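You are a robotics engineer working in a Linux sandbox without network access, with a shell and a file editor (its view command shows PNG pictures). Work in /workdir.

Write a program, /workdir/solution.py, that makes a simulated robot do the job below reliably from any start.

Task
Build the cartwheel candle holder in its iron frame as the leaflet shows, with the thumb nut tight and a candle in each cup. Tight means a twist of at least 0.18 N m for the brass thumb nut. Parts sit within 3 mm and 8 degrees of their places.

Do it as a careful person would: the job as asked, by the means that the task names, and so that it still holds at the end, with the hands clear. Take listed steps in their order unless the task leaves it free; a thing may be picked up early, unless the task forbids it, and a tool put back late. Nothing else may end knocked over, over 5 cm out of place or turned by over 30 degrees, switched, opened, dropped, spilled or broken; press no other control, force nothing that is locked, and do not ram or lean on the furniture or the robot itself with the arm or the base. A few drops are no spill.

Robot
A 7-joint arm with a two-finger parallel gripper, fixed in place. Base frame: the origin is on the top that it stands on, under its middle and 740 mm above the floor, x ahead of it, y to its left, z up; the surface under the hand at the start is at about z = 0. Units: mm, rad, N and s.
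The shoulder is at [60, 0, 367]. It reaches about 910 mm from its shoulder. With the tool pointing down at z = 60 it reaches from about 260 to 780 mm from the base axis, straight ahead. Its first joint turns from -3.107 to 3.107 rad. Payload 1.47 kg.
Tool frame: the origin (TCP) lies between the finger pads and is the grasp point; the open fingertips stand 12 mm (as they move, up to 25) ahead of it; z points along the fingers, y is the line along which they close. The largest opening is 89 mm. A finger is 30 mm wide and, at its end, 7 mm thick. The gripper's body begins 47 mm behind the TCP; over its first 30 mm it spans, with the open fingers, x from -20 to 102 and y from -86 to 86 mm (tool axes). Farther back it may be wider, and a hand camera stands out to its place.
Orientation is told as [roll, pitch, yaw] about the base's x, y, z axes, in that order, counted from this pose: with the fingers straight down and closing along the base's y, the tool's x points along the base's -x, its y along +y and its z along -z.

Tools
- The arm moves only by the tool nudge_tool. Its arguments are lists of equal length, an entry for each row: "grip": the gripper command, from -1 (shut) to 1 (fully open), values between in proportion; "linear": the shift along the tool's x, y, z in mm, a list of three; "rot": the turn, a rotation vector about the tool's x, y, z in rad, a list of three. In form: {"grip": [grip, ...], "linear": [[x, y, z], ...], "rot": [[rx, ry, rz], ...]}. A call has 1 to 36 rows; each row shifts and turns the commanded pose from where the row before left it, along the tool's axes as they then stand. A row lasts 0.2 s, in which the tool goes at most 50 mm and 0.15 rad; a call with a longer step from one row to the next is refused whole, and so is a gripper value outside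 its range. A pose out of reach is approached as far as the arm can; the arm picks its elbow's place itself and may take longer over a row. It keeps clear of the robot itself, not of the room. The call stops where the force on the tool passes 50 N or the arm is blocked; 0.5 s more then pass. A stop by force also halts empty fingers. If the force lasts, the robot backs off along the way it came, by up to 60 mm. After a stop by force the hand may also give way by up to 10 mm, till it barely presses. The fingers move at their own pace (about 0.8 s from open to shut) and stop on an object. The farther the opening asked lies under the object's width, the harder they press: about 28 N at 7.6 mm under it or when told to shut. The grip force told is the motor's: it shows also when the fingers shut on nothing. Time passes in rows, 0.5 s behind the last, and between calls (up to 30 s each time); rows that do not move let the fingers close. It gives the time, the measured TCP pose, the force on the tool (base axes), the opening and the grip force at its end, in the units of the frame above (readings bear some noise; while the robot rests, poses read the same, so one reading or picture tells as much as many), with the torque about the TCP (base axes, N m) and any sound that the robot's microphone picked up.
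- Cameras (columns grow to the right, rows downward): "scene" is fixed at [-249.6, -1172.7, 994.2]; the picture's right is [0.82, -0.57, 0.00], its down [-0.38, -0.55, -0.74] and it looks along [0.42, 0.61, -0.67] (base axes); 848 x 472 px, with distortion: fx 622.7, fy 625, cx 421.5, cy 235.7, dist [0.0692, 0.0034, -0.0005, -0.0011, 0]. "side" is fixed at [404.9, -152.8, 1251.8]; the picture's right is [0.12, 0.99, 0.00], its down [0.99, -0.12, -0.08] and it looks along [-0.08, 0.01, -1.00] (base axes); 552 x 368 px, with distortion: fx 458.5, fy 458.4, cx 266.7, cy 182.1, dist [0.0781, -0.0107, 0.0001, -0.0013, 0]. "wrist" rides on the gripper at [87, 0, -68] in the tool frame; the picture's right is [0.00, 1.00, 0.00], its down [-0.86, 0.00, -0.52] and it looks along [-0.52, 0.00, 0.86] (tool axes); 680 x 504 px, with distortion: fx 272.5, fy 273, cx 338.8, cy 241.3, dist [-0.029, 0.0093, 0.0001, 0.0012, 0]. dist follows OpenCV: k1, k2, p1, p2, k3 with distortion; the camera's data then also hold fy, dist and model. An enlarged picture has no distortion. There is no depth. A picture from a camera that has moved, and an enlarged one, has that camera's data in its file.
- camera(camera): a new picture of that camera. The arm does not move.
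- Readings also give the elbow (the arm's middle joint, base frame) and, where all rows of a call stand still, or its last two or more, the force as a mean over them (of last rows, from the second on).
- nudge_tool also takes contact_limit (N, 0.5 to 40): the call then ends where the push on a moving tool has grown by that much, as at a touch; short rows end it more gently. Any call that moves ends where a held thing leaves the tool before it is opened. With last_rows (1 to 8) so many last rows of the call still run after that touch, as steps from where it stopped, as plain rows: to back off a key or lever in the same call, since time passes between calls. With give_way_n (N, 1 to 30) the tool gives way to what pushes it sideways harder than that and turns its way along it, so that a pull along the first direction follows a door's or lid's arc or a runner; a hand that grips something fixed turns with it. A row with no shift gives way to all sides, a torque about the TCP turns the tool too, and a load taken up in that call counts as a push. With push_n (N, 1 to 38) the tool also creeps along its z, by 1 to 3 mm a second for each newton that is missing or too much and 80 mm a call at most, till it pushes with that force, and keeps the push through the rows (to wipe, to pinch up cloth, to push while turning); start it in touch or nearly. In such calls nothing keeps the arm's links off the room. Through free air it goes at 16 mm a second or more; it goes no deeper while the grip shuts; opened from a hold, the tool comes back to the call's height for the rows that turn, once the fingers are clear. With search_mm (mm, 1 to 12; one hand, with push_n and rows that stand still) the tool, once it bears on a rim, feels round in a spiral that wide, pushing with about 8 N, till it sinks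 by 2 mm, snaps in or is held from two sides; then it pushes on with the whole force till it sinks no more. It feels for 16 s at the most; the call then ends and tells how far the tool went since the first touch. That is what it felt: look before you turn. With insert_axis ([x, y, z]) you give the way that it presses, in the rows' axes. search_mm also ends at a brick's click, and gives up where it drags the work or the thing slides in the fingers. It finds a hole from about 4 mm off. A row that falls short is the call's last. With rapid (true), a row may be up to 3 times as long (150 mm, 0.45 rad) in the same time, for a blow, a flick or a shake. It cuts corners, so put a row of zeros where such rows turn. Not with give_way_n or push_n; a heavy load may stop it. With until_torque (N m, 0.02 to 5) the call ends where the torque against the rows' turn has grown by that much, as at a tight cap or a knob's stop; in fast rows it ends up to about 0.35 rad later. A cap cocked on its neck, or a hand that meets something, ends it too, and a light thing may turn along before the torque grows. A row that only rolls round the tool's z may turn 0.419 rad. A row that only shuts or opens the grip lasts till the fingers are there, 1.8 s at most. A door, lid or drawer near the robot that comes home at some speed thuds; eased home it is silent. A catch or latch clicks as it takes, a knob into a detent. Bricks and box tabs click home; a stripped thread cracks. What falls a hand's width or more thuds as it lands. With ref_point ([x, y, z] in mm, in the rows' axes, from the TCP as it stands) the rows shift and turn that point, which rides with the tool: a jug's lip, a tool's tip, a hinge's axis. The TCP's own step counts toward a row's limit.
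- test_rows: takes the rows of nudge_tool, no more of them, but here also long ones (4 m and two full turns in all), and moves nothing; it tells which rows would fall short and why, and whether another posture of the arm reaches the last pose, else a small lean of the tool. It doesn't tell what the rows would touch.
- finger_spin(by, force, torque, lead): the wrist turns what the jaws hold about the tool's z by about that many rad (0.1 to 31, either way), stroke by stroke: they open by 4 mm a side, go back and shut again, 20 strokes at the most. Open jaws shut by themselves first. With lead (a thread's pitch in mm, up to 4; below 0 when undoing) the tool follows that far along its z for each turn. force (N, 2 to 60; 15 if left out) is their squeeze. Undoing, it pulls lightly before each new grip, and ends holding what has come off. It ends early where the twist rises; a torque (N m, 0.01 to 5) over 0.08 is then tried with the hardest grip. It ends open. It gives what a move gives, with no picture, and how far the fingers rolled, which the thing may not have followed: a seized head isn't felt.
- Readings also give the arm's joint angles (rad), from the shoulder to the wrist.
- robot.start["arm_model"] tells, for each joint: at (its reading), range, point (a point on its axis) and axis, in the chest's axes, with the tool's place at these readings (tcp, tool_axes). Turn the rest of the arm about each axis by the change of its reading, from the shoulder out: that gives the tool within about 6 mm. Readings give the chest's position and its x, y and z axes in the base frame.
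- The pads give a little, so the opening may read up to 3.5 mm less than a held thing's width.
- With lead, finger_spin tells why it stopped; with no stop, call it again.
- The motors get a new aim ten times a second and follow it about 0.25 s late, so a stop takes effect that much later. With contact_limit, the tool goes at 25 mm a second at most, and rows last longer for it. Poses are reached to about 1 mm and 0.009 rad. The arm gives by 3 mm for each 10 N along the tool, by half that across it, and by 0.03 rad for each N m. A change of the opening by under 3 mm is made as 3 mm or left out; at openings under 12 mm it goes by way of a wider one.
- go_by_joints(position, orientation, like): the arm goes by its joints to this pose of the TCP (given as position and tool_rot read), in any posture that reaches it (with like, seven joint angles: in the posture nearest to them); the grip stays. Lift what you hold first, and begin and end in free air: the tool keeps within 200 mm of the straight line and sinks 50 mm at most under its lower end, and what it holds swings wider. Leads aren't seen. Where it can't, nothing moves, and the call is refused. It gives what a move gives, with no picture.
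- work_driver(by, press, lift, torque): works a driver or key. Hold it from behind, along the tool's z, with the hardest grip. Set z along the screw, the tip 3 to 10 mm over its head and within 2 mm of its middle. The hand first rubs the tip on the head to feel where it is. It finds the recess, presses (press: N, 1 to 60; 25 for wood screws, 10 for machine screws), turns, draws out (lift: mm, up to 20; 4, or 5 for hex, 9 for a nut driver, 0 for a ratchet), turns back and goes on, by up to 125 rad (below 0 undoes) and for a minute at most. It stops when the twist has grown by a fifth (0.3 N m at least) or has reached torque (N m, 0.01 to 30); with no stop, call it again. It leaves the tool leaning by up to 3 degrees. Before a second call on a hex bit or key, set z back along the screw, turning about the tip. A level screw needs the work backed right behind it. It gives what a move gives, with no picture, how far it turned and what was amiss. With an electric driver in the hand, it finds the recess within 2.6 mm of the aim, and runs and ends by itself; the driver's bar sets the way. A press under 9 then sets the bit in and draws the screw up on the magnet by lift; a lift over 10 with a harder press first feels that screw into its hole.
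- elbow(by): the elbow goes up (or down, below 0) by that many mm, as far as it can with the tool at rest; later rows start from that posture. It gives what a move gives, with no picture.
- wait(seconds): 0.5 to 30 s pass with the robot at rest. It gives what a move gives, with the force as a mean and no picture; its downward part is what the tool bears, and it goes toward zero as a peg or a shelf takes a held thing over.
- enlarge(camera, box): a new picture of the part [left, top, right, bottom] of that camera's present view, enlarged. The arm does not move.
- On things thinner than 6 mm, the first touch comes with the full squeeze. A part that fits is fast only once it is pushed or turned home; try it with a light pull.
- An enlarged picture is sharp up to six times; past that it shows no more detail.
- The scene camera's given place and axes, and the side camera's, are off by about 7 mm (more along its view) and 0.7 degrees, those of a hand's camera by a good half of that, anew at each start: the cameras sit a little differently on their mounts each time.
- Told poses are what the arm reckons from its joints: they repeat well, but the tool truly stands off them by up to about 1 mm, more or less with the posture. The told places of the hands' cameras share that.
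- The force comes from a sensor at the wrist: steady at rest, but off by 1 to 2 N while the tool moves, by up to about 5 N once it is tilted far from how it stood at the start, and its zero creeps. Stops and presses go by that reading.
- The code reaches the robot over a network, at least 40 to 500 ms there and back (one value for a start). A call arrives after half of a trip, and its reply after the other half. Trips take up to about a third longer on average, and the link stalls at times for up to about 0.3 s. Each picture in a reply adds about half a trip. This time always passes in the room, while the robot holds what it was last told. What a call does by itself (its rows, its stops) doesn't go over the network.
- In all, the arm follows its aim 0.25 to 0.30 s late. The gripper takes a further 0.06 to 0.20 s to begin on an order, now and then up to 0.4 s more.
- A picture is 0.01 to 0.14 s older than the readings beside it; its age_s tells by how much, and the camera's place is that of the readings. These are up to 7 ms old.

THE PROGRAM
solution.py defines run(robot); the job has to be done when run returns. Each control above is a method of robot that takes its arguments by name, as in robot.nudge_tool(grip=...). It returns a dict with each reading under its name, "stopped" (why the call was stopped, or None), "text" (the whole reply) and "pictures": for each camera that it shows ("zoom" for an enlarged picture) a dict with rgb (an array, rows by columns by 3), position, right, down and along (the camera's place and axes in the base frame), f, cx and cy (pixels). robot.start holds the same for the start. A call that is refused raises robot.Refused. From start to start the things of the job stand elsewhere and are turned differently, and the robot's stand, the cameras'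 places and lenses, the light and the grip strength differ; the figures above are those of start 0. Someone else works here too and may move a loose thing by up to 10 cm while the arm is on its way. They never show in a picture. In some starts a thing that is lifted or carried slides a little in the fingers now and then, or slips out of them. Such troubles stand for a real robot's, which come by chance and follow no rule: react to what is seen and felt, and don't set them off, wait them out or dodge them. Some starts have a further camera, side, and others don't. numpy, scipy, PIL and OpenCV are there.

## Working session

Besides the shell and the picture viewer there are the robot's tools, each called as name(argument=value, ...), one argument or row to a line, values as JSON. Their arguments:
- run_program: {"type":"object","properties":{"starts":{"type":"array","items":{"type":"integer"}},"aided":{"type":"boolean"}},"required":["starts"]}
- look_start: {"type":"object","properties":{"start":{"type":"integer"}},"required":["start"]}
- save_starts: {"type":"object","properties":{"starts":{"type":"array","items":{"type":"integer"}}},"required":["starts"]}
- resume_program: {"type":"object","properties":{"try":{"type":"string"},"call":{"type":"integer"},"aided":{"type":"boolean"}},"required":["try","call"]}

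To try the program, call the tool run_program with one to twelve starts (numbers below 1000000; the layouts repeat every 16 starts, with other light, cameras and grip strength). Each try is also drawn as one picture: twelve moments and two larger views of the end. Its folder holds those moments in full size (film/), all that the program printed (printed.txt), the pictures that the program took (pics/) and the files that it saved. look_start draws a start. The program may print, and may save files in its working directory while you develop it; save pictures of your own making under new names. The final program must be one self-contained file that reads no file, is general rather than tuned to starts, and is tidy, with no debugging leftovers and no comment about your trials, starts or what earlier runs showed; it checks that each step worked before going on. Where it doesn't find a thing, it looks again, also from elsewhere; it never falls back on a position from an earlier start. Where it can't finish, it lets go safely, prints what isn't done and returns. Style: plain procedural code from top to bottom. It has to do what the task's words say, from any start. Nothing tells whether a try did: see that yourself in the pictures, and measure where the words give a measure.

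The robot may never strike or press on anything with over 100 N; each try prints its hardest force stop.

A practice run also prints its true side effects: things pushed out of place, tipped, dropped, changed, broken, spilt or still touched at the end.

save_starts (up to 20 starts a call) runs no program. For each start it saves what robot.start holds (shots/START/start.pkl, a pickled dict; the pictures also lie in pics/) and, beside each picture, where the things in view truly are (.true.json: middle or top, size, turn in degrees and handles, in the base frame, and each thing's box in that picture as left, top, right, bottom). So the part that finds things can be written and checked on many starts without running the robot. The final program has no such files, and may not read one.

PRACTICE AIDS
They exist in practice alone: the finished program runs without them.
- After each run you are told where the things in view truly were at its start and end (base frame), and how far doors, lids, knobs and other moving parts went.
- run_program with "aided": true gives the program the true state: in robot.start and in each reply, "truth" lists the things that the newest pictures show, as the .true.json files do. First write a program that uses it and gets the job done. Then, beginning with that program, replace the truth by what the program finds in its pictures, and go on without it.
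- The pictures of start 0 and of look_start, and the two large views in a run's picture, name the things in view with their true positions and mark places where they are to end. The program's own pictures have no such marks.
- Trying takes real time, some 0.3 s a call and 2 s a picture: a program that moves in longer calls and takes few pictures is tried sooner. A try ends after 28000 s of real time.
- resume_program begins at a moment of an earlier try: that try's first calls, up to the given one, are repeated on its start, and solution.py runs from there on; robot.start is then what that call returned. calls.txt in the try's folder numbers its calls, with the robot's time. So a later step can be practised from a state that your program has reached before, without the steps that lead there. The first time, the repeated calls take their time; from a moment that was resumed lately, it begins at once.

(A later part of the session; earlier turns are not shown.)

```bash
cd /workdir; grep -v "find\|fit \|stopped: stopped in row .*changed by" runs/011_start0/log.txt | cut -c1-170 | grep -v "frame\|support" | sed -n 1,175p | sed 's/ cpu[0-9]*//' | awk '{$1="";print}' | cut -c1-150
```

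```text
 c5 p0 travel 30 to [ 36.42 -494.69 502.44] off [-0.12 0.29 1.26] 0.0 q [-1.75 0.15 0. 1.37 0.26 1.69 -1.82] is [-1.01 0.21 -0.87 1.36 0.41 1
 c7 p1 travel 12 to [ 286.86 -440.17 502.44] off [ 0.54 -0.53 1.06] 0.0 q [-1.23 0.15 0. 1.37 0.26 1.69 -1.82] is [-0.7 0.18 -0.61 1.36 0.35 1
 c17 p6 travel 12 to [ 83.38 494.49 502.44] off [ 0.12 -0.29 0.86] 0.0 q [ 1.39 0.15 0. 1.37 0.26 1.69 -1.82] is [ 0.78 0.18 0.7 1.38 0.15 1.6
 c28 p11 travel 16 to [ 346.86 -157.57 280.62] off [-0.16 -0.03 0.18] 0.01 q [-0.47 -0.4 0. 2.56 -0.06 1.02 2.3 ] is [-1.17 -0.51 0.65 2.56 0.29
 c29 p12 mount [2.16 4.24 0.18] [-5.7 -2.59 -3.29] white [0.55 0.54 0.57]
 c29 p12 grip rim [302.27 238.84 13. ] cost 0.51 play 18 [ 0. -0. -0.7]
 c31 p12 travel 23 to [298.91 264.26 144.55] off [-0.01 0.24 0.55] 0.0 q [0.84 0.01 0. 2.66 0. 0.48 0.7 ] is [-0.28 0.01 1.11 2.65 -0.02 0.48 0.
 c32 p13 grip rim [301.41 238.32 13. ] cost 0.51 play 18 [ 0. -0. -0.7]
 c33 p13 travel 1 to [298.03 263.73 84.55] off [ 0.07 -0.03 -0.15] 0.01 q [0.84 0.22 0. 2.66 0. 0.26 0.7 ] is [-0.02 0.32 0.73 2.62 -0.66 0.34 1.
 c37 p14 gap 28.1 off [ 0.24 0.01 -0.05]
 c40 p15 held 0.92 [-0.01 -0.65 -0.83] [8.97 7.42 6.95] gap 28.1
 c41 p15 astray 3.52 left [-0.72 0.56 0.41] [ 3.16 -1.11 -2.56]
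 c42 p15 down [ 0.58 -0.34 1.01] [-0.5 0.3 0.5]
 c46 p16 seated? 0.92 0.83 [0.13 0.11 1.1 ] 0.01
 c46 p16 grip rim [344.51 55.64 13. ] cost 1.59 play 18 [ 0.05 0.19 -0.26]
 c47 p16 travel 16 to [347.06 81.33 147.13] off [ 0.44 -0.33 0.87] 0.0 q [ 0.25 -0.06 0. 2.68 0.07 0.72 0.18] is [-0.42 -0.08 0.68 2.68 0.15 0
 c48 p17 grip rim [344.19 55.46 13. ] cost 1.3 play 18 [ 0.05 0.19 -0.26]
 c49 p17 travel 1 to [346.76 81.15 87.13] off [ 0.24 0.35 -0.33] 0.01 q [0.26 0.15 0. 2.69 0.1 0.49 0.15] is [-0.47 0.21 0.67 2.68 -0.18 0.51 0.
 c53 p18 gap 28.1 off [ 0.09 0.24 -0.23]
 c55 p18 travel 16 to [275.27 -51.7 83.84] off [ 0.93 -0.5 -0.44] 0.0 q [-0.21 -0.02 0. 2.97 -0.34 0.37 -0.32] is [-0.74 -0.02 0.54 2.96 -0.31 0
 c56 p19 held 0.93 [ 0.91 -0.79 -1.04] [5.64 6.51 3.41] gap 28.1
 c57 p19 astray 3.16 left [-0.26 -0.11 -0.18] [ 8.46 -0.4 3.85]
 c58 p19 down [ 0.64 -0.01 7.82] [ 0.1 1. -0.2]
 c59 p19 stopped: stopped in row 3: it sank and bears again, or is held from two sides; the commanded pose i
 c59 p19 felt [ 0.84 0.49 -0.68] [-0.7 0.1 2.6]
 c63 p20 seated? 0.92 0.88 [1.31 0.5 1.21] 0.01
 c63 p20 grip rim [299.77 131.34 13. ] cost 1.01 play 18 [ 0. -0. 2.56]
 c66 p21 grip rim [300.55 131.61 13. ] cost 1.01 play 18 [ 0. -0. 2.56]
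 c68 p22 PRINT Trying again, because the rim is no longer where it was.
 c69 p22 grip rim [300.14 131.01 13. ] cost 1.43 play 18 [ 0. -0. 2.55]
 c70 p22 travel 1 to [300.6 156.64 144.55] off [ 0.1 0.06 -0.25] 0.01 q [ 0.58 -0.21 0. 2.89 0. 0.46 -2.55] is [ 0.11 -0.24 0.53 2.89 0.27 0
 c71 p23 gone rim [306. 127.39 13. ] 0.0
 c71 p23 PRINT Trying again, because the rim is no longer where it was.
 c72 p23 grip rim [295.11 71.17 13. ] cost 2.05 play 18 [ 0. -0. 2.75]
 c74 p24 grip rim [294.92 71.51 13. ] cost 2.03 play 18 [ 0. -0. 2.75]
 c79 p25 gap 28.1 off [-0.08 -0.27 0.15]
 c86 p25 grip rim [109.9 449.9 13.04] cost 0.66 play 18 [-0. 0. -1.46]
 c88 p26 grip rim [109.67 449.72 13.04] cost 1.45 play 18 [-0. 0. -1.46]
 c93 p27 gap 28.1 off [-0.56 0.07 -0.21]
 c99 p27 grip rim [109.9 449.9 13.61] cost 1.15 play 18 [0. 0.01 0.31]
 c101 p28 grip rim [111. 450.45 13.61] cost 0.82 play 18 [0. 0.01 0.16]
 c106 p29 gap 28.1 off [ 0.76 0.16 -0.25]
 c112 p29 grip rim [109.9 449.9 13.61] cost 1.69 play 18 [0. 0.01 0.16]
 c114 p30 grip rim [111.49 449.78 13.61] cost 1.43 play 18 [0. 0.01 0.02]
 c119 p31 gap 30.3 off [-0.63 0.03 -0.17]
 c125 p31 grip rim [109.9 449.9 13.19] cost 1.49 play 18 [ 0. -0. 1.18]
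 c127 p32 grip rim [110.55 451.62 13.19] cost 1.28 play 18 [ 0. -0. 1.29]
 c132 p33 gap 30.3 off [ 0.07 0.14 -0.19]
 c138 p33 grip rim [109.9 449.9 13.14] cost 1.54 play 18 [-0. -0. -0.54]
 c140 p34 grip rim [111.1 449.67 13.14] cost 1.8 play 18 [ 0.07 0.19 -0.36]
 c145 p35 gap 28.1 off [ 0.29 -0.11 -0.48]
 c151 p35 grip rim [109.9 449.9 13.14] cost 0.65 play 18 [ 0. -0. 1.18]
 c153 p36 grip rim [111.18 451.08 13.14] cost 1.39 play 18 [ 0. -0. 1.18]
 c158 p37 gap 28.1 off [ 0.03 -0.56 -0.39]
 c164 p37 grip rim [109.9 449.9 13.3] cost 0.93 play 18 [0. 0. 0.16]
 c166 p38 grip rim [110.9 450.46 13.3 ] cost 1.14 play 18 [0. 0. 0.02]
 c171 p39 gap 30.3 off [-0.51 -0.23 -0.18]
 c177 p39 grip rim [109.9 449.9 13.19] cost 1.1 play 18 [0. 0. 0.67]
 c179 p40 grip rim [111.36 450.19 13.19] cost 0.92 play 18 [0. 0. 0.68]
 c184 p41 gap 28.1 off [ 0.19 0.07 -0.52]
 c190 p41 grip rim [109.9 449.9 13.71] cost 1.35 play 18 [ 0.01 -0.01 -0.36]
 c192 p42 grip rim [110.98 449.85 13.71] cost 1.12 play 18 [ 0.01 -0.01 -0.37]
 c197 p43 gap 28.1 off [0.69 0.46 0.67]
 c203 p43 grip rim [109.9 449.9 13.73] cost 0.87 play 18 [ 0.01 -0.01 0.16]
 c205 p44 grip rim [111.35 450.63 13.73] cost 1.3 play 18 [ 0.01 -0.01 0.16]
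 c210 p45 gap 28.1 off [-0.65 0.11 -0.16]
 c212 p45 travel 20 to [ 97.22 472.34 64.9 ] off [0.28 0.56 0.1 ] 0.0 q [ 1.49 0.52 0. 2.21 0.01 0.42 -2.18] is [ 0.98 0.6 0.48 2.17 -0.56 0.5
 c216 p45 grip rim [109.9 449.9 13.73] cost 1.92 play 18 [ 0. 0.01 -0.98]
 c218 p46 grip rim [109.15 450.21 13.73] cost 2.4 play 18 [ 0. 0.01 -0.98]
 c223 p47 gap 28.1 off [ 0.56 -0.36 -0.86]
 c229 p47 grip rim [ 99.9 439.9 13.66] cost 2.34 play 18 [-0. 0.01 -3.12]
 c230 p47 travel 30 to [ 74.2 440.33 145.14] off [0.1 0.47 0.66] 0.01 q [ 2.34 0.33 -0.79 2.33 0.41 0.62 2.83] is [ 1.76 0.24 -0.21 2.34 0.09 0.
 c231 p48 grip rim [ 99.4 441.3 13.66] cost 2.23 play 18 [-0. 0.01 -3.13]
 c232 p48 travel 1 to [ 73.7 441.88 85.14] off [0.3 0.42 0.36] 0.01 q [ 0.83 0.52 0.66 2.3 -0.66 0.52 -2.68] is [ 1.82 0.41 -0.26 2.33 0.23 0.4
 c236 p49 gap 28.1 off [-0.25 0.13 0.06]
 c242 p49 grip rim [109.9 439.9 13.54] cost 1.83 play 18 [ 0.01 -0. 0.41]
 c243 p49 travel 1 to [145.52 417.08 144.85] off [ 0.48 -0.58 0.15] 0.01 q [ 1.37 0.19 0. 2.41 0.01 0.54 -0.42] is [ 0.81 0.22 0.54 2.41 -0.2
 c244 p50 grip rim [111.15 441.58 13.54] cost 1.34 play 18 [ 0.01 -0. 0.66]
 c249 p51 gap 28.1 off [ 0.09 -0.11 -0.12]
 c255 p51 grip rim [ 99.9 439.9 13.54] cost 0.71 play 18 [ 0. -0. 0.13]
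 c257 p52 grip rim [100.43 440.06 13.54] cost 1.69 play 18 [ 0. -0. 0.13]
 c262 p53 gap 28.1 off [-0.08 0.71 0.18]
 c268 p53 grip rim [109.9 439.9 13.54] cost 0.99 play 18 [-0. -0.01 -0.93]
 c270 p54 grip rim [110.5 439.48 13.54] cost 1.73 play 18 [ 0.16 0.12 -0.92]
 c275 p55 gap 28.1 off [-0.23 -0.28 0.18]
 c281 p55 grip rim [109.9 449.9 13.54] cost 1.24 play 18 [-0. -0.01 -0.93]
 c283 p56 grip rim [110.53 449.15 13.54] cost 1.6 play 18 [ 0.16 0.12 -0.92]
 c288 p57 gap 28.1 off [-0.69 -0.39 -0.32]
 c294 p57 grip rim [109.9 449.9 13.51] cost 1.26 play 18 [0.01 0. 1.16]
 c295 p57 travel 1 to [123.43 471.82 144.93] off [-0.13 0.48 0.57] 0.0 q [ 1.43 0.32 0. 2.22 0.01 0.61 -1.17] is [ 0.85 0.39 0.59 2.2 -0.34 0
 c296 p58 grip rim [111.21 450.58 13.51] cost 0.76 play 18 [0.01 0. 1.17]
 c297 p58 travel 1 to [124.61 472.59 84.93] off [-0.41 0.31 -0.63] 0.0 q [ 1.43 0.47 0. 2.21 0.01 0.46 -1.18] is [ 0.93 0.54 0.48 2.19 -0.48 0
 c301 p59 gap 28.1 off [ 0.57 0.26 -0.33]
 c307 p59 grip rim [109.9 449.9 13.6] cost 1.12 play 18 [ 0. -0.01 -0.38]
 c309 p60 grip rim [111.06 449.97 13.6 ] cost 0.49 play 18 [ 0. -0.01 -0.37]
 c314 p61 gap 28.1 off [-0.12 0.58 -0.48]
 c316 p61 travel 20 to [109.98 475.7 64.55] off [ 0.12 -0.1 0.05] 0.01 q [ 1.46 0.53 0. 2.19 0.01 0.43 -1.67] is [ 0.87 0.63 0.56 2.15 -0.67
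 c320 p61 grip rim [109.9 449.9 13.7] cost 1.36 play 18 [0.01 0.01 1.66]
 c321 p61 travel 1 to [110.49 475.76 145.03] off [-0.29 -0.06 -0.33] 0.0 q [ 1.46 0.33 0. 2.2 0.01 0.62 -1.67] is [ 0.73 0.45 0.75 2.18 -0.47 0
 c322 p62 grip rim [110.39 451.74 13.7 ] cost 1.35 play 18 [0.01 0.01 1.65]
 c323 p62 travel 1 to [111.2 477.59 85.03] off [-0.2 0.01 -0.23] 0.01 q [ 1.46 0.48 0. 2.19 0.01 0.48 -1.67] is [ 0.83 0.6 0.62 2.15 -0.62
 c327 p63 gap 28.1 off [ 0.66 0.02 -0.13]
 c333 p63 grip rim [109.9 449.9 13.7] cost 1.45 play 18 [ 0. -0.01 -0.57]
 c335 p64 grip rim [109.9 449.9 13.7] cost 2.04 play 18 [ 0.16 0.11 -0.92]
 c340 p65 gap 28.1 off [-0.69 0.01 -0.13]
 c346 p65 grip rim [109.9 449.9 13.22] cost 1.31 play 18 [0. 0.01 1.15]
 c347 p65 travel 1 to [123.38 471.88 144.63] off [-0.58 -0.28 -0.23] 0.0 q [ 1.44 0.32 0. 2.21 0. 0.61 -1.16] is [ 0.92 0.37 0.52 2.2 -0.3 0
 c348 p66 grip rim [111.04 451.1 13.22] cost 1.63 play 18 [0. 0.01 1.16]
 c353 p67 gap 28.1 off [ 0.84 0.1 -0.53]
 c359 p67 grip rim [109.9 449.9 13.24] cost 1.55 play 18 [ 0. -0.01 -0.93]
 c361 p68 grip rim [110.15 449.45 13.24] cost 1.5 play 18 [ 0. -0.01 -0.92]
 c366 p69 gap 28.1 off [-0.19 0.44 0.06]
 c368 p69 travel 24 to [110.42 475.71 64.67] off [-0.12 -0.01 0.43] 0.01 q [ 1.46 0.53 0. 2.19 0.01 0.42 -1.66] is [ 0.93 0.61 0.5 2.16 -0.59
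 c372 p69 grip rim [109.9 449.9 13.21] cost 0.78 play 18 [0. 0. 1.65]
 c373 p69 travel 1 to [110.67 475.57 144.72] off [-0.07 -0.47 -0.12] 0.0 q [ 1.46 0.32 0. 2.21 0. 0.61 -1.65] is [ 0.79 0.41 0.67 2.19 -0.42 0
 c374 p70 grip rim [110.15 451.75 13.21] cost 1.76 play 18 [0. 0. 1.65]
 c375 p70 travel 1 to [111. 477.42 84.72] off [ 0. 0.48 -0.22] 0.01 q [ 1.46 0.48 0. 2.2 0. 0.47 -1.65] is [ 0.89 0.57 0.55 2.17 -0.57
 c379 p71 gap 28.1 off [ 0.42 -0.46 0.78]
 c385 p71 grip rim [109.9 449.9 13.21] cost 1.55 play 18 [ 0. -0. 0.65]
 c387 p72 grip rim [111.34 451.05 13.21] cost 1.42 play 18 [ 0. -0. 0.65]
 c392 p73 gap 28.1 off [0.31 0.06 0.28]
 c398 p73 grip rim [109.9 449.9 13.24] cost 1.19 play 18 [-0. -0. -0.93]
 c400 p74 grip rim [110.75 449.75 13.24] cost 1.48 play 18 [-0. -0. -0.93]
 c405 p75 gap 28.1 off [0.23 0.2 0.43]
 c411 p75 grip rim [109.9 449.9 13.12] cost 0.59 play 18 [ 0. -0. -0.39]
 c413 p76 grip rim [110.87 450.57 13.12] cost 1.38 play 18 [ 0. -0. -0.39]
 c418 p77 gap 28.1 off [-0.01 -0.16 0.35]
 c424 p77 grip rim [109.9 449.9 13.36] cost 1.27 play 18 [-0. -0. -0.23]
 c426 p78 grip rim [111.02 450.42 13.36] cost 1.81 play 18 [-0. -0. -0.4]
 c431 p79 gap 28.1 off [ 0.1 0.5 -0.09]
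 c437 p79 grip rim [109.9 449.9 13.83] cost 1.62 play 18 [ 0. -0.01 0.64]
 c438 p79 travel 1 to [132.69 461.68 145.36] off [0.61 0.42 0.14] 0.0 q [ 1.41 0.29 0. 2.26 0.01 0.59 -0.65] is [ 0.87 0.34 0.54 2.25 -0.29 0.61
 c439 p80 grip rim [111.43 451.42 13.83] cost 0.99 play 18 [ 0. -0.01 0.64]
 c444 p81 gap 28.1 off [ 0.39 -0.21 -0.36]
 c450 p81 grip rim [109.9 449.9 13.83] cost 1.28 play 18 [-0.01 -0. -1.69]
 c452 p82 grip rim [109.81 450.24 13.83] cost 1.99 play 18 [-0.01 -0. -1.5 ]
 c457 p83 gap 28.1 off [ 0.14 -0.02 -0.16]
 c463 p83 grip rim [109.9 449.9 13.78] cost 1.12 play 18 [ 0. -0.01 0.13]
 c465 p84 grip rim [111.15 450.58 13.78] cost 1.07 play 18 [ 0. -0.01 0.12]
 c470 p85 gap 28.1 off [ 0.11 -0.51 -0.06]
 c476 p85 grip rim [109.9 449.9 14.85] cost 1.59 play 18 [-0.02 0. -1.31]
 c478 p86 grip rim [108.95 449.16 14.85] cost 1.56 play 18 [-0.02 0. -1.51]
 c483 p87 gap 28.1 off [-0.07 -0.34 -0.95]
 c489 p87 grip rim [109.9 449.9 14.8] cost 0.79 play 18 [-0.01 -0.01 -0.95]
 c491 p88 grip rim [110.46 449.02 14.8 ] cost 1.06 play 18 [-0.01 -0.01 -0.96]
 c496 p89 gap 28.1 off [ 0.11 -0.31 0.35]
 c498 p89 travel 18 to [132.75 461.17 66.55] off [ 0.05 0.53 -0.85] 0.0 q [ 1.41 0.5 0. 2.26 0.02 0.37 -0.66] is [ 0.9 0.57 0.46 2.23 -0.56
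 c502 p89 grip rim [109.9 449.9 14.77] cost 0.62 play 18 [ 0.01 -0.01 0.63]
 c503 p89 travel 1 to [132.91 461.24 146.3 ] off [-0.11 -0.44 0.6 ] 0.01 q [ 1.41 0.29 0. 2.26 0.02 0.58 -0.65] is [ 0.76 0.36 0.65 2.26 -0.36
 c504 p90 grip rim [110.36 451.22 14.77] cost 1.76 play 18 [ 0.01 -0.01 0.5 ]
 c505 p90 travel 1 to [140.63 445.02 86.02] off [0.07 0.38 0.08] 0.01 q [ 1.39 0.41 0. 2.32 0.02 0.4 -0.52] is [ 0.85 0.48 0.5 2.29 -0.48 0.4
 c509 p91 gap 30.3 off [ 0.13 -0.35 -0.52]
 c511 p91 travel 1 to [140.15 443.5 65.4 ] off [ 0.15 0.3 -0.2 ] 0.01 q [ 1.39 0.47 0. 2.32 0.02 0.34 -0.52] is [ 0.89 0.53 0.44 2.28 -0.54
 c515 p91 grip rim [109.9 449.9 14.77] cost 1.7 play 18 [ 0.01 -0.01 0.75]
 c516 p91 travel 1 to [123.23 477.23 146.59] off [-0.13 0.27 0.11] 0.0 q [ 1.44 0.32 0. 2.21 0.02 0.6 -0.77] is [ 0.77 0.41 0.67 2.19 -0.41 0
 c517 p92 grip rim [110.97 449.92 14.77] cost 1.57 play 18 [ 0.01 -0.01 0.5 ]
 c518 p92 travel 1 to [141.23 443.66 86.02] off [ 0.47 0.14 -0.32] 0.0 q [ 1.39 0.41 0. 2.32 0.02 0.4 -0.52] is [ 0.84 0.47 0.5 2.3 -0.49 0
 c522 p93 gap 30.3 off [-0.27 -0.34 -0.42]
 c528 p93 grip rim [109.9 449.9 14.77] cost 1.65 play 18 [ 0. -0.01 0.11]
 c529 p93 travel 1 to [135.5 448.13 146.3 ] off [-0.2 -0.13 -0.3 ] 0.01 q [ 1.4 0.25 0. 2.32 0. 0.56 -0.12] is [ 0.86 0.3 0.53 2.31 -0.26
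 c530 p94 grip rim [111.05 450.06 14.78] cost 1.42 play 18 [ 0. -0.01 0.12]
 c535 p95 gap 28.1 off [-0.05 0.41 -0.6 ]
 c537 p95 travel 1 to [132.89 461.4 65.9 ] off [-0.09 -0.4 -0.1 ] 0.01 q [ 1.41 0.5 0. 2.25 0.03 0.38 -0.66] is [ 0.88 0.57 0.48 2.22 -0.57
 c541 p95 grip rim [109.9 449.9 14.77] cost 0.65 play 18 [ 0.01 -0.01 0.63]
 c542 p95 travel 1 to [132.93 461.2 146.3 ] off [-0.03 0.3 0.1 ] 0.01 q [ 1.41 0.29 0. 2.26 0.02 0.58 -0.65] is [ 0.74 0.36 0.67 2.25 -0.38
 c543 p96 grip rim [111.67 449.8 14.77] cost 0.93 play 18 [ 0.01 -0.01 0.62]
 c544 p96 travel 1 to [134.88 460.74 86.3 ] off [-0.28 -0.44 0.3 ] 0.0 q [ 1.41 0.44 0. 2.26 0.02 0.43 -0.64] is [ 0.84 0.52 0.53 2.24 -0.53
 c548 p97 gap 28.1 off [ 0.03 -0.17 0.3 ]
 c554 p97 grip rim [109.9 449.9 14.77] cost 1.62 play 18 [-0.02 -0. -1.71]
 c556 p98 grip rim [110.13 449.52 14.77] cost 1.35 play 18 [-0.02 -0. -1.52]
 c561 p99 gap 28.1 off [-0.1 -0.6 0.4]
 c563 p99 travel 22 to [133.11 461.02 66.35] off [ 0.19 -0.02 -0.75] 0.0 q [ 1.41 0.5 0. 2.26 0.04 0.38 -0.65] is [ 0.86 0.58 0.5 2.22 -0.59
 c567 p99 grip rim [109.9 449.9 14.75] cost 1.13 play 18 [ 0.01 -0.01 0.62]
 c568 p99 travel 1 to [133.08 460.95 146.25] off [ 0.42 -0.05 0.25] 0.01 q [ 1.41 0.29 0. 2.27 0.02 0.58 -0.64] is [ 0.71 0.37 0.69 2.25 -0.38
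 c569 p100 grip rim [110.99 451.2 14.75] cost 1.79 play 18 [ 0.01 -0.01 0.61]
```

```bash
cd /workdir && cat > dev/lg.sh <<'E'
#!/bin/bash
# lg.sh RUN [grep pattern]: the compact log
f=$(ls -d /workdir/runs/*$1)/log.txt
grep -v " find \| fit \|changed by as much\| travel " $f | sed 's/ cpu[0-9]*//; s/  */ /g; s/\[ /[/g; s/ \]/]/g' | cut -d' ' -f2- | sed 's/^[0-9.]* //' | grep -E "${2:-.}" | cut -c1-${3:-130}
E
chmod +x dev/lg.sh; dev/lg.sh 011_start0 | awk '/grip hub/{f=1} f' | grep -v "grip\|gap.*off" | head -80; grep -A6 " spin " runs/011_start0/log.txt | head -40 | cut -c1-600
```

```text
c925 p159 held 0.7 [0.64 0.42 -0.98] [1.72 -1.08 3.34] gap 55.1
c925 p159 frame 0.81 [-0.77 0.46 -0.13] [2.74 -0.85 1.81]
c926 p159 astray 2.65 left [0.67 0.17 0.14] [1.8 -0.95 -2.78]
c927 p159 down [0.17 -0.53 1.54] [-1. -0.4 0.4]
c931 p160 frame 0.77 [-0.36 -0.18 -0.18] [-1.27 2.36 1.12]
c931 p160 seated? 0.74 0.83 [0.82 -0.2 1.56] 0.01
c946 p164 held 0.8 [0.22 0.36 -1.27] [6.43 12.97 3.37] gap 14.8
c946 p164 frame 0.81 [-0.04 -0.35 0.19] [-0.19 0.69 -2.37]
c946 p164 support [0.56 -0.46 0.21] [-0.16 2.32 2.07]
c947 p164 astray 2.59 left [-0.22 -0.18 -0.21] [-3.43 -3.6 0.71]
c948 p164 down [0.38 -0.48 0.49] [-0.7 0.4 1.]
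c952 p165 frame 0.88 [0.72 -0.41 0.22] [0.23 0.95 -2.03]
c952 p165 seated? 0.88 0.96 [-0.53 -0.09 -0.] 0.01
c963 p169 held 0.72 [-0.94 0.36 -0.17] [0.95 2.64 1.34] gap 14.8
c963 p169 frame 0.73 [-0.61 0.84 0.24] [3.06 -3. 3.32]
c963 p169 support [0.04 -0.45 0.36] [1.77 -0.69 1.89]
c964 p169 astray 2.16 left [-0.06 0.86 -0.27] [-1.28 -1.09 1.49]
c965 p169 down [-0.06 -0.04 -0.57] [-0.5 0.3 0.5]
c969 p170 frame 0.8 [0.64 -0.25 -0.4] [-3.31 0.02 0.29]
c969 p170 seated? 0.8 0.93 [-0.17 0.08 0.13] 0.01
c980 p174 held 0.78 [-0.25 0.26 -0.52] [1.67 13.44 2.11] gap 14.8
c980 p174 frame 0.8 [-0.18 -0.3 0.] [2.47 5.72 -2.13]
c980 p174 support [-0.34 0.4 -0.08] [-2.6 -0.86 2.21]
c981 p174 astray 2.39 left [-0.7 -0.37 -0.08] [1.86 -1.63 -4.39]
c982 p174 down [0.9 -0.57 -0.08] [0. 0. 0.3]
c986 p175 frame 0.76 [0.41 -0.34 0.49] [-1.99 -4.13 4.45]
c986 p175 seated? 0.81 0.93 [0.89 -0.19 -0.09] 0.02
c997 p179 held 0.78 [0.31 0.32 -0.67] [4.13 13.69 3.37] gap 14.8
c997 p179 frame 0.83 [-0.77 0.83 -0.22] [0.87 -0.11 -3.47]
c997 p179 support [-0.44 0.15 -0.22] [-0.61 -0.8 -2.19]
c998 p179 astray 2.85 left [0.55 0.57 0.72] [-4.71 4.25 -0.6]
c999 p179 down [-0.25 -0.33 0.12] [-0.1 0. -0.3]
c1003 p180 frame 0.82 [-0.21 0.12 0.2] [1.22 -1.02 0.24]
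c1003 p180 seated? 0.83 0.94 [-0.16 -0.65 0.64] 0.02
c1014 p184 held 0.67 [0.06 0.35 -0.49] [3.36 2.44 5.63] gap 14.8
c1014 p184 frame 0.77 [0.62 -0.68 -0.11] [0.44 3.37 2.75]
c1014 p184 support [0.16 0.43 0.13] [2.04 -1.56 -3.62]
c1015 p184 astray 1.26 left [-0.02 0.23 0.48] [-1.06 0.16 -0.32]
c1016 p184 down [0.98 0.33 11.68] [-0.4 -0.1 0.]
c1017 p184 stopped: stopped in row 3: it sank and bears again, or is held from two sides; the commanded pose i
c1017 p184 felt [0.68 -0.57 4.08] [-0.4 0.4 0.8]
c1020 p186 held 0.61 [-1.13 -0.05 -4.86] [-3.31 32.83 -0.79] gap 14.8
c1020 p186 frame 0.75 [0.19 0.55 -0.17] [0.76 1.07 -1.57]
c1020 p186 support [0.15 0.36 0.24] [0.95 -1.31 -2.92]
c1021 p186 astray 8.48 left [0.4 -0.57 0.03] [-3.12 0.43 1.01]
c1023 p188 held 0.61 [0.18 -0.05 -0.27] [-0.85 1.14 0.55] gap 14.8
c1023 p188 frame 0.79 [-0.36 -0.83 0.33] [0.05 0.07 2.13]
c1023 p188 support [-0.01 -0. 0.06] [0.67 1.1 -0.79]
c1024 p188 astray 1.31 left [0.41 -0.08 -0.33] [-4.13 -2.14 -0.85]
c1025 p188 down [0.71 0.42 10.57] [-0.5 0.3 -0.4]
c1026 p188 stopped: stopped in row 3: it sank and bears again, or is held from two sides; the commanded pose i
c1026 p188 felt [-0.99 0.82 -0.13] [-0.7 0.4 1.4]
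c1030 p189 frame 0.72 [-0.25 0.52 -0.38] [-2.75 1.01 2.22]
c1030 p189 seated? 0.8 0.91 [-0.24 0.42 0.52] 0.01
c1041 p193 held 0.73 [-0.62 0.33 -0.6] [1.41 9.65 1.26] gap 14.8
c1041 p193 frame 0.72 [0.13 0.26 -0.33] [6.38 -1.36 -1.69]
c1041 p193 support [0.5 -0.61 0.43] [-3.26 -1.36 -5.76]
c1042 p193 astray 2.66 left [0. -0.53 0.53] [1.4 0.4 4.35]
c1043 p193 down [0.5 -0.73 12.23] [-0.2 0.3 -0.4]
c1044 p193 stopped: stopped in row 3: it sank and bears again, or is held from two sides; the commanded pose i
c1044 p193 felt [0.8 -0.63 5.13] [-0.6 0.9 1.1]
c1047 p195 held 0.63 [-0.97 0.08 -5.67] [4.53 22.37 -1.32] gap 14.8
c1047 p195 frame 0.73 [-0.2 0.13 -0.51] [1.05 0.96 2.75]
c1047 p195 support [0.29 -0.37 0.11] [-1.96 0.38 -2.68]
c1048 p195 astray 8.26 left [0.41 0.74 -0.63] [-1.84 1.86 1.64]
c1050 p197 held 0.7 [0.37 0. 1.69] [-0.36 42.95 -0.09] gap 14.8
c1050 p197 frame 0.78 [0.16 0.17 0.5] [0.16 -2.11 0.03]
c1050 p197 support [0.06 -0.08 -0.05] [-0.43 -0.34 -1.23]
c1051 p197 astray 6.96 left [-0.07 -1.06 0.53] [1.97 -1.66 0.64]
c1052 p197 down [-0.07 -0.36 7.83] [0.1 0.3 0.3]
c1053 p197 stopped: stopped in row 3: it sank and bears again, or is held from two sides; the commanded pose i
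c1053 p197 felt [0.33 1.24 0.23] [-1. 1.2 2.5]
c1057 p198 frame 0.71 [0.05 0.2 0.12] [-1.39 2.18 1.14]
c1057 p198 seated? 0.82 0.91 [0.28 0.93 0.25] 0.02
c1068 p202 held 0.84 [0.16 0.39 -0.47] [0.46 -2.32 0.01] gap 21.8
c1068 p202 frame 0.82 [-0.01 -0.33 -0.66] [1.15 -4.06 -6.06]
c1069 p202 astray 2.28 left [0.48 -0.5 1.03] [-2.04 6.74 0.04]
c1070 p202 down [0.28 -0.6 1.53] [-0.4 0.4 0.6]
c1074 p203 frame 0.68 [-0.17 0.39 0.21] [-1.53 -2.82 -2.69]
c1074 p203 seated? 0.77 0.3 [0.73 -0.61 1.46] 0.0
1868.7 c1091 p209 cpu189 spin [-0.65  0.55 11.59] None time_s: 1868.7
position: [327.9, -168.9, 91.4]
tool_rot: [-0.034, 0.096, -0.972]
ft_force: [-0.2, 0.1, -0.3]
mean force: [-0.35, -0.12, -0.51]
moment: [0.01, -0.02, 0.0]
finger_gap: 41.4
--
1930.5 c1092 p209 cpu189 spin [-0.95  0.35 10.59] None time_s: 1930.5
position: [327.6, -169.1, 90.4]
tool_rot: [-0.021, 0.096, -0.981]
ft_force: [-0.1, 0.1, -0.1]
mean force: [-0.32, 0.15, 0.54]
moment: [-0.01, -0.01, 0.01]
finger_gap: 41.4
--
1957.8 c1093 p209 cpu189 spin [ 0.25 -1.55 19.29] the grip shut on nothing time_s: 1957.8
position: [328.8, -171.0, 99.1]
tool_rot: [0.03, -0.091, 2.152]
ft_force: [-0.7, 0.4, 0.7]
mean force: [0.84, -0.58, 2.68]
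moment: [0.0, -0.03, 0.0]
finger_gap: 0.0
--
1960.0 c1094 p209 cpu189 spin [ 0.25 -1.55 19.29] the jaws are shut, and hold nothing time_s: 1960.0
position: [328.8, -171.0, 99.1]
tool_rot: [0.03, -0.091, 2.152]
ft_force: [-0.2, 0.2, 0.1]
mean force: [-0.21, 0.1, 0.08]
moment: [-0.01, -0.03, -0.01]
finger_gap: 0.0
--
1962.1 c1095 p209 cpu189 spin [ 0.25 -1.55 19.29] the jaws are shut, and hold nothing time_s: 1962.1
position: [328.8, -171.0, 99.1]
tool_rot: [0.03, -0.091, 2.152]
ft_force: [-0.2, 0.2, 0.0]
mean force: [-0.22, 0.13, 0.02]
moment: [-0.02, -0.03, 0.0]
finger_gap: 0.0
```

```bash
cd /workdir && wc -l dev/src/* && cat dev/src/f_work.py
```

```text
   78 dev/src/a_head.py
  192 dev/src/b0_shapes.py
   25 dev/src/b1_hand.py
  102 dev/src/b_arm.py
  205 dev/src/c_cam.py
  167 dev/src/d_find.py
  247 dev/src/e_plan.py
  342 dev/src/f_work.py
 1358 total
# ---------------------------------------------------------------- looking round

def look_from_above(point, reach, yaws, slant=0.0):
    """A picture of the point and all around it, from the first of these sides that the hand can get to."""
    for yaw in yaws:
        try:
            travel(pose_to_see(point, reach, yaw, slant))
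        except Trouble:
            continue
        return [photograph(point, 0.55 * reach)]
    return []


def azimuth_of(point):
    return np.arctan2(point[1] - S.shoulder[1], point[0] - S.shoulder[0])


def survey(offset=0.0):
    """Pictures of the whole table, taken from well above everything."""
    views = []
    for azimuth in np.radians(np.arange(-85, 126, 30)) + offset:
        views += look_from_above(apply(flat(*S.shoulder[:2], 0, azimuth), 490 * X), 590, [azimuth + PI / 2, azimuth + 1])
    return views


def look_at_frame():
    middle = things_of("frame")[0].pose[:3, 3] + 20 * Z
    sides = azimuth_of(middle) + np.array([2.2, 0.8, -0.8, -2.2])
    return [view for yaw in sides for view in look_from_above(middle, 340, [yaw, yaw + 0.3, yaw - 0.3], 0.2)]


def learn_table():
    """Finds everything on the table. The frame, seen from several sides, tells how the camera sits on the hand."""
    move(shift(z=max(0, 450 - S.aim[2, 3])) @ S.aim)
    high = from_polar([0, 450, 500, 0, 0, 0])
    set_posture(high, posture(high))
    for offset in (0, 0.25, -0.2):
        views = survey(offset)
        read_white(views)
        find("frame", views, S.shoulder, 880)
        if things_of("frame"):
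            break
    else:
        raise Trouble("the iron frame is not to be seen")
    frame, leaflet = things_of("frame")[0], find_leaflet(views)
    S.things.append(leaflet)
    close = look_at_frame()
    fit(frame, close, [6, 6, 0, 0, 0, 0.03], mount_spread=[3, 3, 6, 0.007, 0.007, 0.007])
    fit(frame, close, [2, 2, 0, 0, 0, 0.01], mount_spread=[2, 2, 4, 0.005, 0.005, 0.005])
    fit(frame, close + views, [1, 1, 0, 0, 0, 0.005], mount_spread=[2, 2, 2, 0.005, 0.005, 0.005])
    fit(leaflet, views, [6, 6, 0, 0, 0, 0.02])
    for name in S.kinds:
        find(name, views, S.shoulder, 880)
    cells = grid(S.shoulder, 640, 10)
    table = plan_view(views, [likeness("table", view.tones).astype(np.float32) for view in views], cells, 0)
    S.bare = cells[cv2.blur(table, (15, 15)) > 0.9]
    debug_things(views)  #dbg


def loose(name):
    return [thing for thing in things_of(name) if thing.seat is None and thing is not S.load]


def review(views):
    """Brings the loose things in these views up to date. What has left its place is looked for nearby."""
    for name in list(S.kinds)[1:]:
        for thing in loose(name):
            points = apply(thing.pose, thing.shape.cloud[::1 + len(thing.shape.cloud) // 60])
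            others = [other for other in S.things if other is not thing and other.kind != "block"]
            if max(in_sight(view, points, others).mean() for view in views) > 0.8 and refit(thing, views, 2.5) < 0.45:
                debug_say("gone", thing.kind, centre_of(thing), thing.score)  #dbg
                forget(thing)
                S.last_seen[name] = centre_of(thing)
        if name in S.last_seen:
            find(name, views, S.last_seen[name], 180)


def search(name):
    """Looks for missing things of a kind: where one was seen last, then all over the table."""
    if name in S.last_seen:
        spot = S.last_seen[name] * [1, 1, 0]
        sides = azimuth_of(spot) + np.array([[1.2, 2, 0.4], [-1.2, -2, -0.4]])
        views = [view for yaws in sides for view in look_from_above(spot, 480, yaws, 0.1)]
        if views:
            review(views)
            find(name, views, spot, 330)
    if len(things_of(name)) < S.kinds[name].count:
        views = survey(S.dice.uniform(-0.25, 0.25))
        review(views)
        for other in S.kinds:
            find(other, views, S.shoulder, 880)


# ---------------------------------------------------------------- picking up

def outline_of(thing):
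    return apply(thing.pose, thing.shape.cloud[::20])


def hover_over(part, height, loyalty):
    """Brings the open hand over the part and returns the grip that it is set for."""
    grip = choose_grip(part, loyalty)
    if grip is None:
        raise Trouble(f"the hand cannot get at the {part.kind}")
    debug_say("grip", part.kind, centre_of(part), "cost", grip.cost, "play", grip.play, to_polar(grip.tool)[3:])  #dbg
    S.opening = min(88.8, PARTS[part.kind].width + grip.play)
    travel(shift(z=height) @ grip.tool)
    return grip


def pick(part):
    """Looks at the part twice on the way down, grips it and lifts it clear."""
    sizes = PARTS[part.kind]
    hover_over(part, 105, 0)
    views = [photograph(centre_of(part), 170)]
    debug_fit("far0", part, views)  #dbg
    review(views)
    if part.kind == "cup" and any(part is thing for thing in S.things):
        forget(part)
        part = max(part, settle("cup", part.pose, views), key=lambda thing: thing.score)
        S.things.append(part)
    if not any(part is thing for thing in S.things):
        raise Trouble(f"the {part.kind} is no longer where it was")
    debug_fit("far", part, views)  #dbg
    grip, planned = hover_over(part, 45, 1.0), part.pose
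    views.append(photograph(outline_of(part), 12))
    if refit(part, views[1:], 2) < 0.45:
        raise Trouble(f"the {part.kind} is no longer where it was")
    debug_fit("near", part, views[1:])  #dbg
    tool = part.pose @ inverse(planned) @ grip.tool
    move(shift(z=40) @ tool)
    if move(tool, 5, contact_limit=7) and S.tool[2, 3] > tool[2, 3] + 2:
        raise Trouble(f"the hand met something on its way down to the {part.kind}")
    held = inverse(S.tool) @ tool @ grip.held
    held[1, 3] = grip.held[1, 3]
    set_opening(max(0, sizes.width - 10))
    debug_say("gap", S.gap, "off", (S.tool - tool)[:3, 3])  #dbg
    if not -4.5 < S.gap - sizes.width < 3:
        raise Trouble(f"the fingers did not close well on the {part.kind}")
    S.load, S.held, S.lay = part, held, S.tool @ held
    if move(shift(z=max(20, S.lay[2, 3] + 15) if part.kind != "candle" else 30) @ S.aim, 8):
        raise Trouble(f"the {part.kind} did not come up with the hand")


def holding():
    return S.load is not None and S.gap > PARTS[S.load.kind].width - 6.5


def look_at_load(views):
    """Finds how the part sits between the fingers."""
    part = S.load
    part.pose = views[0].tool @ S.held
    pinch = views[0].tool @ shift(z=fingertip(S.gap) - 10)
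    fit(part, views, [1.5, 0.4, 1.5, 0.006, 0.04, 0.006], about=pinch, others=[])
    share = fit(part, views, [0.6, 0.3, 0.6, 0.006, 0.015, 0.006], about=pinch, others=[])
    debug_held(views, pinch, share)  #dbg
    S.held = inverse(views[0].tool) @ part.pose
    return share


# ---------------------------------------------------------------- putting in

def locate_frame(views):
    """Finds the frame anew; what is seated in it goes along."""
    frame = things_of("frame")[0]
    before, seated = frame.pose, [thing for thing in S.things if thing.seat]
    riders = [thing for thing in seated if thing.kind in ("rim", "hub")]
    carried = [(thing, inverse(before) @ thing.pose) for thing in seated]
    frame.pose = flat(*before[:2, 3], 0, heading(before))
    for thing, offset in carried:
        thing.pose = frame.pose @ offset
    share = fit(frame, views, [1.5, 1.5, 0.5, 0.002, 0.002, 0.006], riders=riders)
    for thing, offset in carried:
        thing.pose = frame.pose @ offset
    debug_say("frame", share, (frame.pose - before)[:3, 3], 1000 * rotvec(frame.pose @ inverse(before)))  #dbg
    return share


def nearest_turn(pose, period, part_pose):
    """The pose, turned about its own axis by as many periods as bring it nearest to the part's pose."""
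    angle = heading(inverse(pose) @ part_pose)
    return pose @ turn((angle - (wrap(angle, period) if period else 0)) * Z)


def aim_at(seat):
    """Looks at the held part and its seat, and returns the tool pose that has it seated."""
    part = S.load
    part.pose = S.tool @ S.held
    goal = Record(shape=part.shape, pose=seat_pose(seat))
    views = [photograph(centre_of(part), 400)]
    if part.kind != "rim":
        views.append(photograph(np.vstack([outline_of(part), outline_of(goal)]), 10))
    look_at_load(views[::-1])
    locate_frame(views)
    support = seat.support.part
    if support.seat:
        before = support.pose  #dbg
        fit(support, views, [0.5, 0.5, 0.3, 0.003, 0.003, 0.004 * bool(S.kinds[support.kind].period)])
        debug_say("support", (support.pose - before)[:3, 3], 1000 * rotvec(support.pose @ inverse(before)))  #dbg
    debug_fit("hover", part, views)  #dbg
    return nearest_turn(seat_pose(seat), S.kinds[part.kind].period, part.pose) @ inverse(S.held)


def push_home(goal):
    """Lowers the held part into its seat; where it catches, it feels its way in. Returns whether it got there."""
    move(shift(z=-2.5) @ goal, 2.5, contact_limit=7)
    debug_say("down", (S.tool - goal)[:3, 3], S.force)  #dbg
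    if S.tool[2, 3] > goal[2, 3] + 2.5 and holding():
        follow([S.aim] * 3, push_n=14, search_mm=2.5, insert_axis=(-S.tool[2, :3]).tolist())
        S.aim = S.tool
        debug_say("felt", (S.tool - goal)[:3, 3], S.force)  #dbg
    return S.tool[2, 3] < goal[2, 3] + 2.5


def screw_down(goal):
    """Sets the nut on the stud and turns it till it is tight."""
    move(shift(z=6) @ goal, 1.5, contact_limit=3)
    debug_say("nut down", (S.tool - goal)[:3, 3], S.force)  #dbg
    for _ in range(5):
        reply = note(S.robot.finger_spin(by=31, force=20, torque=0.3, lead=1.25))
        S.aim = S.tool
        debug_say("spin", (S.tool - goal)[:3, 3], reply["stopped"], reply["text"])  #dbg
        if S.tool[2, 3] < goal[2, 3] + 1.5 and reply["stopped"]:
            return True
    return False


def let_go(play, height):
    """Opens the fingers and draws the hand up."""
    part, S.load = S.load, None
    set_opening(min(88.8, PARTS[part.kind].width + play))
    move(shift(z=15) @ S.aim, 8)
    move(shift(z=height - 15) @ S.aim, 25)


def is_seated(part, seat, views):
    """Fits the part to the views and tells whether it is in the seat."""
    period = S.kinds[part.kind].period
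    spread = [1.5, 1.5, 1.5, 0.03, 0.03, 0.02 * bool(period)]
    share = fit(part, views, spread)
    goal = nearest_turn(seat_pose(seat), period, part.pose)
    off, tilt = norm(centre_of(part) - apply(goal, part.shape.middle)), norm(rotvec(inverse(goal) @ part.pose))
    debug_say("seated?", share, presence(part, views), centre_of(part) - apply(goal, part.shape.middle), tilt)  #dbg
    debug_fit("seated", part, views)  #dbg
    return share > 0.25 and off < 2.5 and tilt < 0.1


def put_in(choice):
    """Carries the held part to the chosen seat, puts it in, lets go and checks it."""
    part, seat = S.load, choice.seat
    lift = shift(z=PARTS[part.kind].depth + HOVER)
    travel(lift @ seat_pose(seat) @ choice.spin @ inverse(S.held))
    for _ in range(4):
        if not holding():
            raise Trouble(f"the {part.kind} slipped out of the fingers")
        goal = aim_at(seat)
        astray = norm((lift @ goal - S.aim)[:3, 3]) + 100 * norm(rotvec(inverse(goal) @ S.aim))
        move(lift @ goal)
        debug_say("astray", astray, "left", (S.tool - lift @ goal)[:3, 3], 1000 * rotvec(S.tool @ inverse(goal)))  #dbg
        if astray > 8:
            continue
        if screw_down(goal) if part.kind == "nut" else push_home(goal):
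            break
        move(lift @ goal, 8)
    else:
        raise Trouble(f"the {part.kind} does not go into its seat")
    part.pose = nearest_turn(seat_pose(seat), S.kinds[part.kind].period, S.tool @ S.held)
    let_go(9, 65)
    views = [photograph(outline_of(part), 40)]
    locate_frame(views)
    if not is_seated(part, seat, views):
        raise Trouble(f"the {part.kind} does not sit right")
    part.seat, seat.part = seat, part
    goal = nearest_turn(seat_pose(seat), S.kinds[part.kind].period, part.pose)
    part.pose = halfway(goal, part.pose)


def put_aside():
    """Puts the held part down on the table, where it can be gripped better."""
    part = S.load
    map_obstacles(part)
    spot = choose_spot(part, S.held, S.lay)
    if spot is None:
        raise Trouble(f"there is no room to put the {part.kind} down")
    travel(shift(z=25) @ spot.pose @ inverse(S.held))
    move(shift(z=-30) @ S.aim, 2, contact_limit=3)
    part.pose = spot.pose
    let_go(18, 65)


# ---------------------------------------------------------------- the job

def next_step(name):
    """Brings one part of this kind a step nearer to its seat."""
    if S.load is None:
        if len(things_of(name)) < S.kinds[name].count:
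            search(name)
        parts = sorted(loose(name), key=lambda part: -norm(centre_of(part)[:2] - S.shoulder[:2]))
        if not parts:
            raise Trouble(f"a {name} is not to be seen")
        pick(parts[S.failures % len(parts)])
    map_obstacles(S.load)
    choice = choose_seat(S.load, S.held) if S.failures % 3 < 2 else None
    if choice:
        put_in(choice)
    else:
        put_aside()


def recover():
    """Gets the hand clear after a step that did not work."""
    if S.load is not None and not holding():
        S.last_seen[S.load.kind] = S.tool[:3, 3]
        forget(S.load)
        S.load = None
    if S.load is None and S.gap > S.opening + 2:
        set_opening(min(88.8, S.gap + 10))
    move(shift(z=np.clip(110 - S.aim[2, 3], 0, 50)) @ S.aim, 10)


def run(robot):
    S.robot, S.dice, S.load, S.last_seen, S.whim, S.failures = robot, np.random.default_rng(0), None, {}, 0, 0
    note(robot.start)
    S.aim, S.opening = S.tool, 88.8
    read_arm_model()
    read_camera_model()
    read_kit()
    learn_table()
    make_seats()
    while S.failures < 6:
        empty = [seat for seat in S.seats if seat.part is None]
        if not empty:
            break
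        try:
            next_step(empty[0].kind)
            S.failures *= sum(seat.part is None for seat in S.seats) == len(empty)
        except Trouble as trouble:
            print(f"Trying again, because {trouble}.")
            S.failures += 1
            recover()
        S.whim = 0.5 * S.failures
    print("Not seated:", [seat.kind for seat in S.seats if seat.part is None])
```

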